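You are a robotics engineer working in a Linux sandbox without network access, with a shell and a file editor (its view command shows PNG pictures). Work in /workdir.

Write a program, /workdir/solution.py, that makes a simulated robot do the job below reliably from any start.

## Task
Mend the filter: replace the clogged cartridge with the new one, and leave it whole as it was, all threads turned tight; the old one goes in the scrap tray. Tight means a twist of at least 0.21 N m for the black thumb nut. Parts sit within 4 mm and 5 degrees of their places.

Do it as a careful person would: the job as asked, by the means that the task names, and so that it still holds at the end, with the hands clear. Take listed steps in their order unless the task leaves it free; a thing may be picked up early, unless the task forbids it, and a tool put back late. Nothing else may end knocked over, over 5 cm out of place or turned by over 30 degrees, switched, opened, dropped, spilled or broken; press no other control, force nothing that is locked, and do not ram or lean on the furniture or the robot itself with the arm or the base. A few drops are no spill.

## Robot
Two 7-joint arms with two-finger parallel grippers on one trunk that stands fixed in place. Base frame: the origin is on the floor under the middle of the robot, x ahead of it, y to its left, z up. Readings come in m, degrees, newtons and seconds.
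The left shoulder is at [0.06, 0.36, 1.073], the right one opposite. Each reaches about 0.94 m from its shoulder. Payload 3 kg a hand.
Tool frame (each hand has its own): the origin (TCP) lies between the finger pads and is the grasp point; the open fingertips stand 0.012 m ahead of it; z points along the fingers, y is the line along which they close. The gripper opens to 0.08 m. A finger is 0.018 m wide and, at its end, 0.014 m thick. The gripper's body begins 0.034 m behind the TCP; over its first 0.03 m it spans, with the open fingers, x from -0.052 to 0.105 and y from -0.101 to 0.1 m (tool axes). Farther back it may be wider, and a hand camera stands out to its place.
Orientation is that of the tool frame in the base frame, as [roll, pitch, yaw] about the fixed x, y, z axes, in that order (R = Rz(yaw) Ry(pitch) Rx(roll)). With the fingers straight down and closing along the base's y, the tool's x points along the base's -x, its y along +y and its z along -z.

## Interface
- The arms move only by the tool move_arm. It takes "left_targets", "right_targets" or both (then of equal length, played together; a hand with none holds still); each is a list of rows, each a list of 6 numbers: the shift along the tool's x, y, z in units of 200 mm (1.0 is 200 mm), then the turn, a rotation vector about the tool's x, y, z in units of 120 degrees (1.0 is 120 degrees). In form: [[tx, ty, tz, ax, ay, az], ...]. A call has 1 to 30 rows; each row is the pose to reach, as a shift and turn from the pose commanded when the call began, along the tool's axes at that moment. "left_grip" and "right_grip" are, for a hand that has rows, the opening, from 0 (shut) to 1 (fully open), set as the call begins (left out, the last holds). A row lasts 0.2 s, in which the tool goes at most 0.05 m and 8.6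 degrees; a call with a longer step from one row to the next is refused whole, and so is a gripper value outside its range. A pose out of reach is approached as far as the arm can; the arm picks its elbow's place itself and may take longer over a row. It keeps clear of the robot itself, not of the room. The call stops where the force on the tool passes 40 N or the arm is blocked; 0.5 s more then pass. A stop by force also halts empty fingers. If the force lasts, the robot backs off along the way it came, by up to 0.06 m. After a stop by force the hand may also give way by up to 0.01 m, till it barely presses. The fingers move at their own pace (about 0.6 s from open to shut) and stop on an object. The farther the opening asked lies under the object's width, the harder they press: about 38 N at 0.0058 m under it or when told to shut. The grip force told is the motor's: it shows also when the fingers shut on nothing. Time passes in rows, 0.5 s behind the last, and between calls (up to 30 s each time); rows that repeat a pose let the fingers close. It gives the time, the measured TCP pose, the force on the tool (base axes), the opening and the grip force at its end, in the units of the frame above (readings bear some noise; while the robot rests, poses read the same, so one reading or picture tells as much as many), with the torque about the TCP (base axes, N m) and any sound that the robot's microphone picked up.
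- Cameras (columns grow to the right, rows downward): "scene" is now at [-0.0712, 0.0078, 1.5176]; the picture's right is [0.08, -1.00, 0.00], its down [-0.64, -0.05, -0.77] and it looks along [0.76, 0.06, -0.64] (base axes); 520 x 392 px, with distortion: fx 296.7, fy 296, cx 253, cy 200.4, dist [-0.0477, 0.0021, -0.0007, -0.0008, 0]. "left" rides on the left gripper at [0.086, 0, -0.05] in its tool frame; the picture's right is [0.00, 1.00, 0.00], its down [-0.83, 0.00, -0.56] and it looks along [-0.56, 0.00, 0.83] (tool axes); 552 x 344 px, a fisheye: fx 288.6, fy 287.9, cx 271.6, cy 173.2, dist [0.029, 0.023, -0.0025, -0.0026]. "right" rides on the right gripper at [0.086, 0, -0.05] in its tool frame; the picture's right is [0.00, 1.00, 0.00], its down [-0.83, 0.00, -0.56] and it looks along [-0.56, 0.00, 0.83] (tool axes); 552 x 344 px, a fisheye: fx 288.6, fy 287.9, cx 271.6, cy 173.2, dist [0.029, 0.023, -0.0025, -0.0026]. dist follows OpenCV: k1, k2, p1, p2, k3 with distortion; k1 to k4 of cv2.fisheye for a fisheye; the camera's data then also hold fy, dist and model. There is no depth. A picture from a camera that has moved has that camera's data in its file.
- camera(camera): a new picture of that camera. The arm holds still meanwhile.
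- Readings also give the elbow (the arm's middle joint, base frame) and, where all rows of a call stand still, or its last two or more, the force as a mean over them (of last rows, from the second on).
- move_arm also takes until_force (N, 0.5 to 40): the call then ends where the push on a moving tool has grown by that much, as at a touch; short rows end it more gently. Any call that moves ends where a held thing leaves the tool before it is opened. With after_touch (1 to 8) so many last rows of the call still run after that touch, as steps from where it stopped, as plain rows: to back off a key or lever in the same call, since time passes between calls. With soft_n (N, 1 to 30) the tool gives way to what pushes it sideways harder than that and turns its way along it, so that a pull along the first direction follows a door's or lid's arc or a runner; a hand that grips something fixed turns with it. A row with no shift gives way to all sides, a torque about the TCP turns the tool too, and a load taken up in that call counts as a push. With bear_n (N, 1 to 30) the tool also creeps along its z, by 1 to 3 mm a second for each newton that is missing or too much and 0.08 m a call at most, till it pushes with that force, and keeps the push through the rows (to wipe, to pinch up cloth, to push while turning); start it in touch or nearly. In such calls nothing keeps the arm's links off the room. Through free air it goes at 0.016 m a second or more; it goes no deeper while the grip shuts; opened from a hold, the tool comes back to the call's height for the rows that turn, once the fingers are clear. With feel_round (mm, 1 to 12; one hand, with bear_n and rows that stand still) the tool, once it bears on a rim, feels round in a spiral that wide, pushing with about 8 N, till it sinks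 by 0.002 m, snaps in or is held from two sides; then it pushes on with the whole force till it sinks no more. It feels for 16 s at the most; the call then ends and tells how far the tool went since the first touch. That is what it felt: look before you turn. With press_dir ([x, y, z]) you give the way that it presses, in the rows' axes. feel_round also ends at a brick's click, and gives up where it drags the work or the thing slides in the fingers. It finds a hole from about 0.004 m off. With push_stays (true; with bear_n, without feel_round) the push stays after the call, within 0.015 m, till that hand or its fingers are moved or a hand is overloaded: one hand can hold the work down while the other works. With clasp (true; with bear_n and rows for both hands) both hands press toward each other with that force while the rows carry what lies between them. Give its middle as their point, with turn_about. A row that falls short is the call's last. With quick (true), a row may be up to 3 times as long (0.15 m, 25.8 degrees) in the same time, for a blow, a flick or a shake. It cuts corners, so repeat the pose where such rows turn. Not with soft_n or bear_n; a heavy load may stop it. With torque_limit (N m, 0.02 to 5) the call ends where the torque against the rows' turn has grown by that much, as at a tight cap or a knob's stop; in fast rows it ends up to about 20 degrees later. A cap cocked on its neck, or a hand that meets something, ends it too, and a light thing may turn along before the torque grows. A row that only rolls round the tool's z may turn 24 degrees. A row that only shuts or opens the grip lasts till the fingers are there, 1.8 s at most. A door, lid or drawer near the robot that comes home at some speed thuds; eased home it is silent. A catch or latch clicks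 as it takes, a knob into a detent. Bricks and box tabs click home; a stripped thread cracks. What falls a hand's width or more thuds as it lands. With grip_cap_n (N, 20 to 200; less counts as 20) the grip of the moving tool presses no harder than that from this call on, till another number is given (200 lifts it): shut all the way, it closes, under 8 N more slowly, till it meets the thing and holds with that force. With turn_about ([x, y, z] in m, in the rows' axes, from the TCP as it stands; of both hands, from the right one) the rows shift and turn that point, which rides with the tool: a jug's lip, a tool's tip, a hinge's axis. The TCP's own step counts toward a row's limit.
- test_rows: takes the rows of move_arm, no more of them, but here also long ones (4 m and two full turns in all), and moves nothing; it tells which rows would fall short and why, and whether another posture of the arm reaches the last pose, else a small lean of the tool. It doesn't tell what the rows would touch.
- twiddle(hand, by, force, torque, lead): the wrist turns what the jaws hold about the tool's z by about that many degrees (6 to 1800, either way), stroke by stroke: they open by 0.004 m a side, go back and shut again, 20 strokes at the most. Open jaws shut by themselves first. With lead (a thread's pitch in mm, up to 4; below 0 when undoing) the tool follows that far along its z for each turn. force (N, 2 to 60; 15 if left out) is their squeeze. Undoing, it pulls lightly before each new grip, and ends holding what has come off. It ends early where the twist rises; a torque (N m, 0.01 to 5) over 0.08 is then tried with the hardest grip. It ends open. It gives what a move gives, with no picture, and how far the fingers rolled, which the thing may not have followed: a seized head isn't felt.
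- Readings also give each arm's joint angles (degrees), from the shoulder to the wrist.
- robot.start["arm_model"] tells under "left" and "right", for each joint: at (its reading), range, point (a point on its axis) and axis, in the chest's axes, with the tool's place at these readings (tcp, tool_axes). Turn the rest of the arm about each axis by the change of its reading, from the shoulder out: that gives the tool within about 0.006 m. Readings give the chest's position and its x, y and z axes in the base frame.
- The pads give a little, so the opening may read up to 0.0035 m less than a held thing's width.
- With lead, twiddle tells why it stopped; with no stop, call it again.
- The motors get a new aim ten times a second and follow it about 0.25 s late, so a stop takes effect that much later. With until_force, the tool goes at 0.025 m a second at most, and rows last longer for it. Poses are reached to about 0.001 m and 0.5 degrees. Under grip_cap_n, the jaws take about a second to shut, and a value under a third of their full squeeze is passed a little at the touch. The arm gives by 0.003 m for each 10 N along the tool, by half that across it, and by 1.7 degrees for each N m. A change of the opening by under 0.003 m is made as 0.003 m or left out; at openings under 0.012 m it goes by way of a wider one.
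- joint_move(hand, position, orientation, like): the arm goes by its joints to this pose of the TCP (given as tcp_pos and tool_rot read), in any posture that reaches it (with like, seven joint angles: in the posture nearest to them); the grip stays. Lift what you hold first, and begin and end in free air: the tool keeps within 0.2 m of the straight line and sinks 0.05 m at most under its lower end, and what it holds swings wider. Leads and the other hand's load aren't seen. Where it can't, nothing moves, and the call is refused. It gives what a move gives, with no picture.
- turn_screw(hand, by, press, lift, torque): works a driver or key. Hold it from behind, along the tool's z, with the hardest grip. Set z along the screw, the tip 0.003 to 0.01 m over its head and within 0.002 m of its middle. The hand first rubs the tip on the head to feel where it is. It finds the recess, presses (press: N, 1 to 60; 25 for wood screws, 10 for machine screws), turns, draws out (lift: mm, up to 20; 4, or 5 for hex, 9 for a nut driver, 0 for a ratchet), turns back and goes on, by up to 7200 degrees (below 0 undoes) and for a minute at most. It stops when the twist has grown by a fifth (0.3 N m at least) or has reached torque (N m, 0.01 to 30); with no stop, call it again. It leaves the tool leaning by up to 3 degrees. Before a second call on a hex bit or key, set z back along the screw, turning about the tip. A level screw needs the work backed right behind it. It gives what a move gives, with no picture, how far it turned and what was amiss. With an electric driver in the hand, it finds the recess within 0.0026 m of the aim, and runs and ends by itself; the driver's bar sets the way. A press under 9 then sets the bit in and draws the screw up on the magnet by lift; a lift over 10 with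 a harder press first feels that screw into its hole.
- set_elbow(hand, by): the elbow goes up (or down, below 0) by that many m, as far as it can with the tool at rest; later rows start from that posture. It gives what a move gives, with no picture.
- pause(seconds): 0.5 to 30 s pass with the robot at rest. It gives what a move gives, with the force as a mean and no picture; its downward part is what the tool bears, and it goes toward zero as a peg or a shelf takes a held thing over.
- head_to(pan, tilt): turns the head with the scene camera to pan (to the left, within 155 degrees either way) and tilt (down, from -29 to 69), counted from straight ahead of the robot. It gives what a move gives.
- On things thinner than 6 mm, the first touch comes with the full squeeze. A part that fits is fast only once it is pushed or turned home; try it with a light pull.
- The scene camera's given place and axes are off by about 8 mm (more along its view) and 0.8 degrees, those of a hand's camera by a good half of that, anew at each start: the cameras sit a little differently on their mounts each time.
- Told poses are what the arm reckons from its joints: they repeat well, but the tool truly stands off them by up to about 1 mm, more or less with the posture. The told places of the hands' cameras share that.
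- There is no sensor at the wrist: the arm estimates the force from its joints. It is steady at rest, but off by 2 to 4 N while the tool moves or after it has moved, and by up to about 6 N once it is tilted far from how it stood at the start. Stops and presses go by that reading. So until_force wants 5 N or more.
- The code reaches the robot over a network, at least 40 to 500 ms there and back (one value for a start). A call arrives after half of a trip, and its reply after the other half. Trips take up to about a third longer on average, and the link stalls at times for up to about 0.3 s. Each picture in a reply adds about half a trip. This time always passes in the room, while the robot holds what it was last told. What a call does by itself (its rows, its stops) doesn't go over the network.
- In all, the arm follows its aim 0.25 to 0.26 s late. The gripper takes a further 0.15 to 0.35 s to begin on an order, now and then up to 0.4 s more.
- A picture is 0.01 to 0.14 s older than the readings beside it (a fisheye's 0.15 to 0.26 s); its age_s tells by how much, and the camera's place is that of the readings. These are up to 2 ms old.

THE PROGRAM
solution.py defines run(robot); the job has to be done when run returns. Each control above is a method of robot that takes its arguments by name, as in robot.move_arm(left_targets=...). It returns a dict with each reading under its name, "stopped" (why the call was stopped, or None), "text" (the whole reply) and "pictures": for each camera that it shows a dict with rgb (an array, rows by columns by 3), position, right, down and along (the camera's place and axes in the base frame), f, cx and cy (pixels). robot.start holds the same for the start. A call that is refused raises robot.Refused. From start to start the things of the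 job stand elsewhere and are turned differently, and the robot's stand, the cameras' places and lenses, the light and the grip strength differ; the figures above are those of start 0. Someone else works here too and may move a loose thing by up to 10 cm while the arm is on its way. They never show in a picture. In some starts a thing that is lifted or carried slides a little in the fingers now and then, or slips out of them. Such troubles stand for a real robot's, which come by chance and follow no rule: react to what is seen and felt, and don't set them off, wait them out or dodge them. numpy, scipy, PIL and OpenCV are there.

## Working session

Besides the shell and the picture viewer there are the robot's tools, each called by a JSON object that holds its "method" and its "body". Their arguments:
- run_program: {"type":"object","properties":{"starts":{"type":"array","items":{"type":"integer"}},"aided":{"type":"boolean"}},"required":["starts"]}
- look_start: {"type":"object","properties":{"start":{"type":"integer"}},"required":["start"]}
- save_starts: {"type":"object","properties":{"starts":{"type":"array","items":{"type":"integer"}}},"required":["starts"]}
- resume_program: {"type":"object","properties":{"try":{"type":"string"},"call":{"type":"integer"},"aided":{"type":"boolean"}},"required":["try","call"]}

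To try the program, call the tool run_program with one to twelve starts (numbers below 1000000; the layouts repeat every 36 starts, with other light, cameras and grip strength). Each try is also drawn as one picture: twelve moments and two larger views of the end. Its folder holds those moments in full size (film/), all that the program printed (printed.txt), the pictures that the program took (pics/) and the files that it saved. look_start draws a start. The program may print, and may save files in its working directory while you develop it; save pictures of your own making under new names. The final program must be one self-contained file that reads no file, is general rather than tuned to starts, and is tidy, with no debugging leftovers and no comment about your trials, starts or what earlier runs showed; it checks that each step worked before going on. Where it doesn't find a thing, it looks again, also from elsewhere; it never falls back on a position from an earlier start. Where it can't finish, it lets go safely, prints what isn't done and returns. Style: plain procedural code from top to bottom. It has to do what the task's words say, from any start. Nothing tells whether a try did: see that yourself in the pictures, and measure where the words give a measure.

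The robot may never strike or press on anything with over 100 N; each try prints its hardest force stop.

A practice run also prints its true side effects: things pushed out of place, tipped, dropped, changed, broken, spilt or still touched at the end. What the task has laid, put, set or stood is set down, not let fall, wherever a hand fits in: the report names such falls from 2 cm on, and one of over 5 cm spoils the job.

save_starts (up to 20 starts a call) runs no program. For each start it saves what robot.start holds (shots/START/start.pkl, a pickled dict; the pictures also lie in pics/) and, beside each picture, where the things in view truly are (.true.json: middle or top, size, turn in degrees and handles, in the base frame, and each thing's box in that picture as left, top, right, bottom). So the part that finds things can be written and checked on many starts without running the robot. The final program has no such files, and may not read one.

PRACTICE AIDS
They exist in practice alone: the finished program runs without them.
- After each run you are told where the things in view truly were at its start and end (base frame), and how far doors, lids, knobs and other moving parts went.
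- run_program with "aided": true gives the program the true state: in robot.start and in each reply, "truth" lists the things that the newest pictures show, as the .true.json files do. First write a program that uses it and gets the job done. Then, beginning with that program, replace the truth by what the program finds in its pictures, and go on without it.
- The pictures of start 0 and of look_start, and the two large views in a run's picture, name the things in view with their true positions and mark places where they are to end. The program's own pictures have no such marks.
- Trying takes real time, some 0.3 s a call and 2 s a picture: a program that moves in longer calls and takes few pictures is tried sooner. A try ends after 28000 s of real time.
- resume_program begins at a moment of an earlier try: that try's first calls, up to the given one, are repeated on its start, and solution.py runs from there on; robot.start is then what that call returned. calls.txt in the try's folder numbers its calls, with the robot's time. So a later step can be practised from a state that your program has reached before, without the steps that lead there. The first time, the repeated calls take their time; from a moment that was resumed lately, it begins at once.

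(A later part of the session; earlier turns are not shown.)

View /workdir/runs/026_start227/film.png

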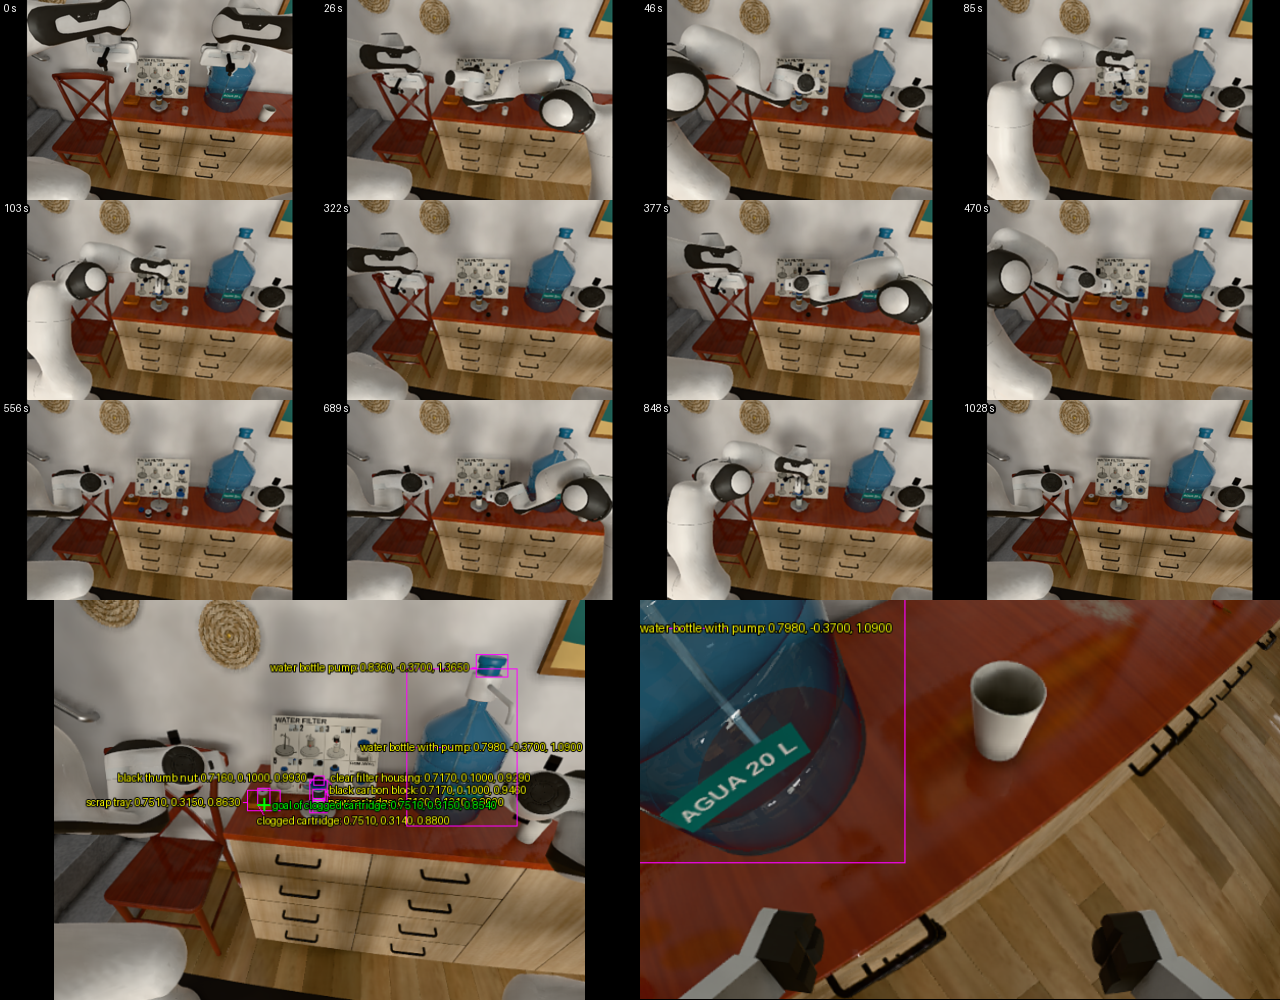

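{"method": "run_program", "body": {"starts": [228,229,230,231,232,233,234,235,236,237,238,239]}}

```text
start 228: the program ran to its end; ended at 966 s after 327 calls; force stops 0; side effects: none; picture: runs/027_start228/film.png
truly, at the start (base frame, m): new cartridge middle [0.717, -0.172, 0.876], turned -94.0 degrees; black carbon block middle [0.716, -0.05, 0.946], turned -90.0 degrees; blue sealing disc middle [0.716, -0.05, 0.972], turned -90.0 degrees; clear filter housing middle [0.716, -0.05, 0.929], turned -90.0 degrees; black thumb nut middle [0.716, -0.05, 0.993], turned -90.0 degrees; clogged cartridge middle [0.716, -0.05, 0.9], turned -90.0 degrees; filter scrap top [0.751, 0.165, 0.854], turned -90.0 degrees; water bottle with pump middle [0.798, -0.52, 1.09], turned -90.0 degrees; scrap tray middle [0.751, 0.165, 0.863], turned -90.0 degrees; water filter base middle [0.716, -0.05, 0.925], turned -90.0 degrees; water filter leaflet middle [0.913, -0.079, 0.983], turned -90.0 degrees
truly, at the end (base frame, m): new cartridge middle [0.717, -0.05, 0.9], turned -53.0 degrees; black carbon block middle [0.717, -0.05, 0.946], turned -78.0 degrees; blue sealing disc middle [0.717, -0.05, 0.972], turned -82.0 degrees; clear filter housing middle [0.716, -0.049, 0.929], turned -85.0 degrees; black thumb nut middle [0.716, -0.05, 0.993], turned -126.0 degrees; clogged cartridge middle [0.749, 0.167, 0.88], turned -72.0 degrees; filter scrap top [0.751, 0.165, 0.854], turned -90.0 degrees; water bottle with pump middle [0.798, -0.52, 1.09], turned -90.0 degrees; scrap tray middle [0.751, 0.165, 0.863], turned -90.0 degrees; water bottle pump middle [0.836, -0.52, 1.365], slid to -0.0 (shut 0.0, open 0.022)
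truly, parts that move: top beach drawer slides from 0 (shut) to 290 (open) mm: 0 at the start, 0 to 0 on the way, 0 at the end; top table linen drawer slides from 0 (shut) to 290 (open) mm: 0 at the start, 0 to 0 on the way, 0 at the end; second beach drawer slides from 0 (shut) to 290 (open) mm: 0 at the start, 0 to 0 on the way, 0 at the end; second table linen drawer slides from 0 (shut) to 290 (open) mm: 0 at the start, 0 to 0 on the way, 0 at the end; water bottle pump slides from 0 (shut) to 22 (open) mm: -0 at the start, -0 to -0 on the way, -0 at the end
The carbon block slipped out of the fingers.
The filter is mended.

start 229: the program ran to its end; ended at 863 s after 289 calls; force stops 0; side effects: none; picture: runs/027_start229/film.png
truly, at the start (base frame, m): new cartridge middle [0.795, -0.185, 0.876], turned -42.0 degrees; black carbon block middle [0.716, 0.1, 0.946], turned -90.0 degrees; blue sealing disc middle [0.716, 0.1, 0.972], turned -90.0 degrees; clear filter housing middle [0.716, 0.1, 0.929], turned -90.0 degrees; black thumb nut middle [0.716, 0.1, 0.993], turned -90.0 degrees; clogged cartridge middle [0.716, 0.1, 0.9], turned -90.0 degrees; filter scrap top [0.751, 0.315, 0.854], turned -90.0 degrees; scrap tray middle [0.751, 0.315, 0.863], turned -90.0 degrees; water bottle with pump middle [0.798, -0.37, 1.09], turned -90.0 degrees; water filter base middle [0.716, 0.1, 0.925], turned -90.0 degrees
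truly, at the end (base frame, m): new cartridge middle [0.716, 0.1, 0.9], turned -2.0 degrees; black carbon block middle [0.716, 0.1, 0.946], turned -90.0 degrees; blue sealing disc middle [0.716, 0.1, 0.972], turned -90.0 degrees; clear filter housing middle [0.717, 0.1, 0.929], turned -87.0 degrees; black thumb nut middle [0.716, 0.1, 0.993], turned -10.0 degrees; clogged cartridge middle [0.75, 0.316, 0.88], turned -78.0 degrees; filter scrap top [0.751, 0.315, 0.854], turned -90.0 degrees; water bottle with pump middle [0.798, -0.37, 1.09], turned -90.0 degrees; scrap tray middle [0.751, 0.315, 0.863], turned -90.0 degrees; water bottle pump middle [0.836, -0.37, 1.365], slid to -0.0 (shut 0.0, open 0.022)
truly, parts that move: top beach drawer slides from 0 (shut) to 290 (open) mm: 0 at the start, 0 to 0 on the way, 0 at the end; second beach drawer slides from 0 (shut) to 290 (open) mm: 0 at the start, 0 to 0 on the way, 0 at the end; top table linen drawer slides from 0 (shut) to 290 (open) mm: 0 at the start, 0 to 0 on the way, 0 at the end; second table linen drawer slides from 0 (shut) to 290 (open) mm: 0 at the start, 0 to 0 on the way, 0 at the end; water bottle pump slides from 0 (shut) to 22 (open) mm: -0 at the start, -0 to -0 on the way, -0 at the end
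The filter is mended.

start 230: the program ran to its end; ended at 913 s after 290 calls; force stops 0; side effects: none; picture: runs/027_start230/film.png
truly, at the start (base frame, m): new cartridge middle [0.8, -0.192, 0.876], turned -136.0 degrees; black carbon block middle [0.766, 0.05, 0.946], turned -90.0 degrees; blue sealing disc middle [0.766, 0.05, 0.972], turned -90.0 degrees; clear filter housing middle [0.766, 0.05, 0.929], turned -90.0 degrees; black thumb nut middle [0.766, 0.05, 0.993], turned -90.0 degrees; clogged cartridge middle [0.766, 0.05, 0.9], turned -90.0 degrees; filter scrap top [0.801, 0.265, 0.854], turned -90.0 degrees; water bottle with pump middle [0.848, -0.42, 1.09], turned -90.0 degrees; scrap tray middle [0.801, 0.265, 0.863], turned -90.0 degrees
truly, at the end (base frame, m): new cartridge middle [0.766, 0.049, 0.9], turned -112.0 degrees; black carbon block middle [0.766, 0.05, 0.946], turned -89.0 degrees; blue sealing disc middle [0.766, 0.049, 0.972], turned -91.0 degrees; clear filter housing middle [0.767, 0.05, 0.929], turned -87.0 degrees; black thumb nut middle [0.766, 0.05, 0.993], turned -18.0 degrees; clogged cartridge middle [0.799, 0.266, 0.88], turned -74.0 degrees; filter scrap top [0.801, 0.265, 0.854], turned -90.0 degrees; water bottle with pump middle [0.848, -0.42, 1.09], turned -90.0 degrees; scrap tray middle [0.801, 0.265, 0.863], turned -90.0 degrees; water bottle pump middle [0.886, -0.42, 1.365], slid to -0.0 (shut 0.0, open 0.022)
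truly, parts that move: top beach drawer slides from 0 (shut) to 290 (open) mm: 0 at the start, 0 to 0 on the way, 0 at the end; second beach drawer slides from 0 (shut) to 290 (open) mm: 0 at the start, 0 to 0 on the way, 0 at the end; top table linen drawer slides from 0 (shut) to 290 (open) mm: 0 at the start, 0 to 0 on the way, 0 at the end; second table linen drawer slides from 0 (shut) to 290 (open) mm: 0 at the start, 0 to 0 on the way, 0 at the end; water bottle pump slides from 0 (shut) to 22 (open) mm: -0 at the start, -0 to -0 on the way, -0 at the end
The filter is mended.

start 231: the program ran to its end; ended at 865 s after 289 calls; force stops 0; side effects: none; picture: runs/027_start231/film.png
truly, at the start (base frame, m): new cartridge middle [0.83, -0.215, 0.876], turned 68.0 degrees; black carbon block middle [0.766, 0.05, 0.946], turned -90.0 degrees; blue sealing disc middle [0.766, 0.05, 0.972], turned -90.0 degrees; clear filter housing middle [0.766, 0.05, 0.929], turned -90.0 degrees; black thumb nut middle [0.766, 0.05, 0.993], turned -90.0 degrees; clogged cartridge middle [0.766, 0.05, 0.9], turned -90.0 degrees; filter scrap top [0.801, 0.265, 0.854], turned -90.0 degrees; water bottle with pump middle [0.848, -0.42, 1.09], turned -90.0 degrees; water filter base middle [0.766, 0.05, 0.925], turned -90.0 degrees; water bottle pump middle [0.886, -0.42, 1.365], slid to -0.0 (shut 0.0, open 0.022); scrap tray middle [0.801, 0.265, 0.863], turned -90.0 degrees
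truly, at the end (base frame, m): new cartridge middle [0.766, 0.05, 0.9], turned 100.0 degrees; black carbon block middle [0.766, 0.05, 0.946], turned -89.0 degrees; blue sealing disc middle [0.766, 0.05, 0.972], turned -90.0 degrees; clear filter housing middle [0.766, 0.05, 0.929], turned -90.0 degrees; black thumb nut middle [0.766, 0.05, 0.993], turned -11.0 degrees; clogged cartridge middle [0.799, 0.264, 0.88], turned -74.0 degrees; filter scrap top [0.801, 0.265, 0.854], turned -90.0 degrees; water bottle with pump middle [0.848, -0.42, 1.09], turned -90.0 degrees; scrap tray middle [0.801, 0.265, 0.863], turned -90.0 degrees; water bottle pump middle [0.886, -0.42, 1.365], slid to -0.0 (shut 0.0, open 0.022)
truly, parts that move: water bottle pump slides from 0 (shut) to 22 (open) mm: -0 at the start, -0 to -0 on the way, -0 at the end; top beach drawer slides from 0 (shut) to 290 (open) mm: 0 at the start, 0 to 0 on the way, 0 at the end; second beach drawer slides from 0 (shut) to 290 (open) mm: 0 at the start, 0 to 0 on the way, 0 at the end; top table linen drawer slides from 0 (shut) to 290 (open) mm: 0 at the start, 0 to 0 on the way, 0 at the end; second table linen drawer slides from 0 (shut) to 290 (open) mm: 0 at the start, 0 to 0 on the way, 0 at the end
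The filter is mended.

start 232: the program ran to its end; ended at 928 s after 294 calls; force stops 0; side effects: none; picture: runs/027_start232/film.png
truly, at the start (base frame, m): new cartridge middle [0.652, -0.186, 0.876], turned -165.0 degrees; black carbon block middle [0.716, -0.05, 0.946], turned -90.0 degrees; blue sealing disc middle [0.716, -0.05, 0.972], turned -90.0 degrees; clear filter housing middle [0.716, -0.05, 0.929], turned -90.0 degrees; black thumb nut middle [0.716, -0.05, 0.993], turned -90.0 degrees; clogged cartridge middle [0.716, -0.05, 0.9], turned -90.0 degrees; filter scrap top [0.751, 0.165, 0.854], turned -90.0 degrees; water bottle with pump middle [0.798, -0.52, 1.09], turned -90.0 degrees; scrap tray middle [0.751, 0.165, 0.863], turned -90.0 degrees; water filter base middle [0.716, -0.05, 0.925], turned -90.0 degrees
truly, at the end (base frame, m): new cartridge middle [0.717, -0.05, 0.9], turned -162.0 degrees; black carbon block middle [0.717, -0.05, 0.946], turned -91.0 degrees; blue sealing disc middle [0.717, -0.05, 0.972], turned -89.0 degrees; clear filter housing middle [0.716, -0.049, 0.929], turned -90.0 degrees; black thumb nut middle [0.716, -0.05, 0.993], turned -162.0 degrees; clogged cartridge middle [0.748, 0.166, 0.88], turned -67.0 degrees; filter scrap top [0.751, 0.165, 0.854], turned -90.0 degrees; water bottle with pump middle [0.798, -0.52, 1.09], turned -90.0 degrees; scrap tray middle [0.751, 0.165, 0.863], turned -90.0 degrees; water bottle pump middle [0.836, -0.52, 1.365], slid to -0.0 (shut 0.0, open 0.022)
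truly, parts that move: top beach drawer slides from 0 (shut) to 290 (open) mm: 0 at the start, 0 to 0 on the way, 0 at the end; top table linen drawer slides from 0 (shut) to 290 (open) mm: 0 at the start, 0 to 0 on the way, 0 at the end; second table linen drawer slides from 0 (shut) to 290 (open) mm: 0 at the start, 0 to 0 on the way, 0 at the end; second beach drawer slides from 0 (shut) to 290 (open) mm: 0 at the start, 0 to 0 on the way, 0 at the end; water bottle pump slides from 0 (shut) to 22 (open) mm: -0 at the start, -0 to -0 on the way, -0 at the end
The filter is mended.

start 233: the program ran to its end; ended at 933 s after 289 calls; force stops 0; side effects: none; picture: runs/027_start233/film.png
truly, at the start (base frame, m): new cartridge middle [0.654, -0.213, 0.876], turned 47.0 degrees; black carbon block middle [0.716, -0.05, 0.946], turned -90.0 degrees; blue sealing disc middle [0.716, -0.05, 0.972], turned -90.0 degrees; clear filter housing middle [0.716, -0.05, 0.929], turned -90.0 degrees; black thumb nut middle [0.716, -0.05, 0.993], turned -90.0 degrees; clogged cartridge middle [0.716, -0.05, 0.9], turned -90.0 degrees; filter scrap top [0.751, 0.165, 0.854], turned -90.0 degrees
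truly, at the end (base frame, m): new cartridge middle [0.716, -0.05, 0.9], turned 52.0 degrees; black carbon block middle [0.717, -0.051, 0.946], turned -86.0 degrees; blue sealing disc middle [0.717, -0.05, 0.972], turned -90.0 degrees; clear filter housing middle [0.716, -0.049, 0.929], turned -89.0 degrees; black thumb nut middle [0.716, -0.05, 0.993], turned -137.0 degrees; clogged cartridge middle [0.749, 0.163, 0.88], turned -68.0 degrees; filter scrap top [0.751, 0.165, 0.854], turned -90.0 degrees; water bottle with pump middle [0.798, -0.52, 1.09], turned -90.0 degrees; scrap tray middle [0.751, 0.165, 0.863], turned -90.0 degrees; water bottle pump middle [0.836, -0.52, 1.365], slid to -0.0 (shut 0.0, open 0.022)
truly, parts that move: top beach drawer slides from 0 (shut) to 290 (open) mm: 0 at the start, 0 to 0 on the way, 0 at the end; second beach drawer slides from 0 (shut) to 290 (open) mm: 0 at the start, 0 to 0 on the way, 0 at the end; top table linen drawer slides from 0 (shut) to 290 (open) mm: 0 at the start, 0 to 0 on the way, 0 at the end; water bottle pump slides from 0 (shut) to 22 (open) mm: -0 at the start, -0 to -0 on the way, -0 at the end
The filter is mended.

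start 234: the program ran to its end; ended at 949 s after 331 calls; force stops 0; side effects: none; picture: runs/027_start234/film.png
truly, at the start (base frame, m): new cartridge middle [0.87, -0.316, 0.876], turned 158.0 degrees; black carbon block middle [0.716, -0.05, 0.946], turned -90.0 degrees; blue sealing disc middle [0.716, -0.05, 0.972], turned -90.0 degrees; clear filter housing middle [0.716, -0.05, 0.929], turned -90.0 degrees; black thumb nut middle [0.716, -0.05, 0.993], turned -90.0 degrees; clogged cartridge middle [0.716, -0.05, 0.9], turned -90.0 degrees; filter scrap top [0.751, 0.165, 0.854], turned -90.0 degrees; scrap tray middle [0.751, 0.165, 0.863], turned -90.0 degrees; water bottle with pump middle [0.798, -0.52, 1.09], turned -90.0 degrees; water filter base middle [0.716, -0.05, 0.925], turned -90.0 degrees
truly, at the end (base frame, m): new cartridge middle [0.716, -0.051, 0.9], turned -36.0 degrees; black carbon block middle [0.716, -0.051, 0.946], turned -91.0 degrees; blue sealing disc middle [0.717, -0.05, 0.972], turned -89.0 degrees; clear filter housing middle [0.716, -0.051, 0.929], turned -76.0 degrees; black thumb nut middle [0.716, -0.05, 0.993], turned -127.0 degrees; clogged cartridge middle [0.749, 0.164, 0.88], turned -68.0 degrees; filter scrap top [0.751, 0.165, 0.854], turned -90.0 degrees; water bottle with pump middle [0.798, -0.52, 1.09], turned -90.0 degrees; scrap tray middle [0.751, 0.165, 0.863], turned -90.0 degrees; water bottle pump middle [0.836, -0.52, 1.365], slid to -0.0 (shut 0.0, open 0.022)
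truly, parts that move: top beach drawer slides from 0 (shut) to 290 (open) mm: 0 at the start, 0 to 0 on the way, 0 at the end; top table linen drawer slides from 0 (shut) to 290 (open) mm: 0 at the start, 0 to 0 on the way, 0 at the end; second beach drawer slides from 0 (shut) to 290 (open) mm: 0 at the start, 0 to 0 on the way, 0 at the end; second table linen drawer slides from 0 (shut) to 290 (open) mm: 0 at the start, 0 to 0 on the way, 0 at the end; water bottle pump slides from 0 (shut) to 22 (open) mm: -0 at the start, -0 to -0 on the way, -0 at the end
The filter is mended.

start 235: the program ran to its end; ended at 964 s after 308 calls; force stops 0; side effects: none; picture: runs/027_start235/film.png
truly, at the start (base frame, m): new cartridge middle [0.747, -0.201, 0.876], turned -135.0 degrees; black carbon block middle [0.716, 0.0, 0.946], turned -90.0 degrees; blue sealing disc middle [0.716, 0.0, 0.972], turned -90.0 degrees; clear filter housing middle [0.716, 0.0, 0.929], turned -90.0 degrees; black thumb nut middle [0.716, 0.0, 0.993], turned -90.0 degrees; clogged cartridge middle [0.716, 0.0, 0.9], turned -90.0 degrees; filter scrap top [0.751, 0.215, 0.854], turned -90.0 degrees; water bottle with pump middle [0.798, -0.47, 1.09], turned -90.0 degrees; water filter base middle [0.716, 0.0, 0.925], turned -90.0 degrees; scrap tray middle [0.751, 0.215, 0.863], turned -90.0 degrees
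truly, at the end (base frame, m): new cartridge middle [0.716, 0.001, 0.9], turned -101.0 degrees; black carbon block middle [0.716, 0.001, 0.946], turned -86.0 degrees; blue sealing disc middle [0.716, 0.0, 0.972], turned -84.0 degrees; clear filter housing middle [0.716, 0.001, 0.929], turned -90.0 degrees; black thumb nut middle [0.716, 0.0, 0.993], turned -115.0 degrees; clogged cartridge middle [0.749, 0.214, 0.88], turned -85.0 degrees; filter scrap top [0.751, 0.215, 0.854], turned -90.0 degrees; water bottle with pump middle [0.798, -0.47, 1.09], turned -90.0 degrees; scrap tray middle [0.751, 0.215, 0.863], turned -90.0 degrees; water bottle pump middle [0.836, -0.47, 1.365], slid to -0.0 (shut 0.0, open 0.022)
truly, parts that move: top beach drawer slides from 0 (shut) to 290 (open) mm: 0 at the start, 0 to 0 on the way, 0 at the end; top table linen drawer slides from 0 (shut) to 290 (open) mm: 0 at the start, 0 to 0 on the way, 0 at the end; second beach drawer slides from 0 (shut) to 290 (open) mm: 0 at the start, 0 to 0 on the way, 0 at the end; second table linen drawer slides from 0 (shut) to 290 (open) mm: 0 at the start, 0 to 0 on the way, 0 at the end; water bottle pump slides from 0 (shut) to 22 (open) mm: -0 at the start, -0 to -0 on the way, -0 at the end
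The filter is mended.

start 236: the program ran to its end; ended at 895 s after 312 calls; force stops 0; side effects: none; picture: runs/027_start236/film.png
truly, at the start (base frame, m): new cartridge middle [0.696, -0.103, 0.876], turned 3.0 degrees; black carbon block middle [0.766, 0.05, 0.946], turned -90.0 degrees; blue sealing disc middle [0.766, 0.05, 0.972], turned -90.0 degrees; clear filter housing middle [0.766, 0.05, 0.929], turned -90.0 degrees; black thumb nut middle [0.766, 0.05, 0.993], turned -90.0 degrees; clogged cartridge middle [0.766, 0.05, 0.9], turned -90.0 degrees; filter scrap top [0.801, 0.265, 0.854], turned -90.0 degrees; scrap tray middle [0.801, 0.265, 0.863], turned -90.0 degrees; water filter base middle [0.766, 0.05, 0.925], turned -90.0 degrees
truly, at the end (base frame, m): new cartridge middle [0.766, 0.05, 0.9], turned 11.0 degrees; black carbon block middle [0.766, 0.049, 0.946], turned -93.0 degrees; blue sealing disc middle [0.766, 0.05, 0.972], turned -91.0 degrees; clear filter housing middle [0.766, 0.05, 0.929], turned -85.0 degrees; black thumb nut middle [0.766, 0.05, 0.993], turned 45.0 degrees; clogged cartridge middle [0.799, 0.265, 0.88], turned -73.0 degrees; filter scrap top [0.801, 0.265, 0.854], turned -90.0 degrees; water bottle with pump middle [0.848, -0.42, 1.09], turned -90.0 degrees; scrap tray middle [0.801, 0.265, 0.863], turned -90.0 degrees; water bottle pump middle [0.886, -0.42, 1.365], slid to -0.0 (shut 0.0, open 0.022)
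truly, parts that move: water bottle pump slides from 0 (shut) to 22 (open) mm: -0 at the start, -0 to -0 on the way, -0 at the end; top beach drawer slides from 0 (shut) to 290 (open) mm: 0 at the start, 0 to 0 on the way, 0 at the end; second beach drawer slides from 0 (shut) to 290 (open) mm: 0 at the start, 0 to 0 on the way, 0 at the end; top table linen drawer slides from 0 (shut) to 290 (open) mm: 0 at the start, 0 to 0 on the way, 0 at the end
The filter is mended.

start 237: the program ran to its end; ended at 915 s after 285 calls; force stops 0; side effects: none; picture: runs/027_start237/film.png
truly, at the start (base frame, m): new cartridge middle [0.679, -0.188, 0.876], turned -44.0 degrees; black carbon block middle [0.716, -0.05, 0.946], turned -90.0 degrees; blue sealing disc middle [0.716, -0.05, 0.972], turned -90.0 degrees; clear filter housing middle [0.716, -0.05, 0.929], turned -90.0 degrees; black thumb nut middle [0.716, -0.05, 0.993], turned -90.0 degrees; clogged cartridge middle [0.716, -0.05, 0.9], turned -90.0 degrees; filter scrap top [0.751, 0.165, 0.854], turned -90.0 degrees; scrap tray middle [0.751, 0.165, 0.863], turned -90.0 degrees; water filter base middle [0.716, -0.05, 0.925], turned -90.0 degrees; water bottle with pump middle [0.798, -0.52, 1.09], turned -90.0 degrees
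truly, at the end (base frame, m): new cartridge middle [0.716, -0.049, 0.9], turned -46.0 degrees; black carbon block middle [0.717, -0.05, 0.946], turned -90.0 degrees; blue sealing disc middle [0.717, -0.049, 0.972], turned -90.0 degrees; clear filter housing middle [0.716, -0.049, 0.929], turned -90.0 degrees; black thumb nut middle [0.716, -0.05, 0.993], turned 143.0 degrees; clogged cartridge middle [0.749, 0.166, 0.88], turned -74.0 degrees; filter scrap top [0.751, 0.165, 0.854], turned -90.0 degrees; water bottle with pump middle [0.798, -0.52, 1.09], turned -90.0 degrees; scrap tray middle [0.751, 0.165, 0.863], turned -90.0 degrees; water bottle pump middle [0.836, -0.52, 1.365], slid to -0.0 (shut 0.0, open 0.022)
truly, parts that move: water bottle pump slides from 0 (shut) to 22 (open) mm: -0 at the start, -0 to -0 on the way, -0 at the end; top beach drawer slides from 0 (shut) to 290 (open) mm: 0 at the start, 0 to 0 on the way, 0 at the end; second beach drawer slides from 0 (shut) to 290 (open) mm: 0 at the start, 0 to 0 on the way, 0 at the end; top table linen drawer slides from 0 (shut) to 290 (open) mm: 0 at the start, 0 to 0 on the way, 0 at the end
The filter is mended.

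start 238: the program ran to its end; ended at 927 s after 288 calls; force stops 0; side effects: none; picture: runs/027_start238/film.png
truly, at the start (base frame, m): new cartridge middle [0.673, -0.048, 0.876], turned -102.0 degrees; black carbon block middle [0.766, 0.1, 0.946], turned -90.0 degrees; blue sealing disc middle [0.766, 0.1, 0.972], turned -90.0 degrees; clear filter housing middle [0.766, 0.1, 0.929], turned -90.0 degrees; black thumb nut middle [0.766, 0.1, 0.993], turned -90.0 degrees; clogged cartridge middle [0.766, 0.1, 0.9], turned -90.0 degrees; filter scrap top [0.801, 0.315, 0.854], turned -90.0 degrees; water bottle with pump middle [0.848, -0.37, 1.09], turned -90.0 degrees
truly, at the end (base frame, m): new cartridge middle [0.766, 0.099, 0.9], turned -96.0 degrees; black carbon block middle [0.766, 0.1, 0.946], turned -91.0 degrees; blue sealing disc middle [0.766, 0.1, 0.972], turned -91.0 degrees; clear filter housing middle [0.766, 0.099, 0.929], turned -85.0 degrees; black thumb nut middle [0.766, 0.1, 0.993], turned 47.0 degrees; clogged cartridge middle [0.799, 0.315, 0.88], turned -74.0 degrees; filter scrap top [0.801, 0.315, 0.854], turned -90.0 degrees; water bottle with pump middle [0.848, -0.37, 1.09], turned -90.0 degrees; scrap tray middle [0.801, 0.315, 0.863], turned -90.0 degrees
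truly, parts that move: top beach drawer slides from 0 (shut) to 290 (open) mm: 0 at the start, 0 to 0 on the way, 0 at the end; second beach drawer slides from 0 (shut) to 290 (open) mm: 0 at the start, 0 to 0 on the way, 0 at the end; top table linen drawer slides from 0 (shut) to 290 (open) mm: 0 at the start, 0 to 0 on the way, 0 at the end
The filter is mended.

start 239: the program ran to its end; ended at 865 s after 294 calls; force stops 0; side effects: none; picture: runs/027_start239/film.png
truly, at the start (base frame, m): new cartridge middle [0.699, -0.238, 0.876], turned 58.0 degrees; black carbon block middle [0.716, -0.05, 0.946], turned -90.0 degrees; blue sealing disc middle [0.716, -0.05, 0.972], turned -90.0 degrees; clear filter housing middle [0.716, -0.05, 0.929], turned -90.0 degrees; black thumb nut middle [0.716, -0.05, 0.993], turned -90.0 degrees; clogged cartridge middle [0.716, -0.05, 0.9], turned -90.0 degrees; filter scrap top [0.751, 0.165, 0.854], turned -90.0 degrees; water filter base middle [0.716, -0.05, 0.925], turned -90.0 degrees; scrap tray middle [0.751, 0.165, 0.863], turned -90.0 degrees
truly, at the end (base frame, m): new cartridge middle [0.716, -0.05, 0.9], turned 61.0 degrees; black carbon block middle [0.717, -0.05, 0.946], turned -89.0 degrees; blue sealing disc middle [0.716, -0.05, 0.972], turned -89.0 degrees; clear filter housing middle [0.717, -0.05, 0.929], turned -89.0 degrees; black thumb nut middle [0.716, -0.05, 0.993], turned -132.0 degrees; clogged cartridge middle [0.749, 0.166, 0.88], turned -98.0 degrees; filter scrap top [0.751, 0.165, 0.854], turned -90.0 degrees; water bottle with pump middle [0.798, -0.52, 1.09], turned -90.0 degrees; scrap tray middle [0.751, 0.165, 0.863], turned -90.0 degrees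; water bottle pump middle [0.836, -0.52, 1.365], slid to -0.0 (shut 0.0, open 0.022)
truly, parts that move: water bottle pump slides from 0 (shut) to 22 (open) mm: -0 at the start, -0 to -0 on the way, -0 at the end; top beach drawer slides from 0 (shut) to 290 (open) mm: 0 at the start, 0 to 0 on the way, 0 at the end; top table linen drawer slides from 0 (shut) to 290 (open) mm: 0 at the start, 0 to 0 on the way, 0 at the end; second beach drawer slides from 0 (shut) to 290 (open) mm: 0 at the start, 0 to 0 on the way, 0 at the end
The filter is mended.
```

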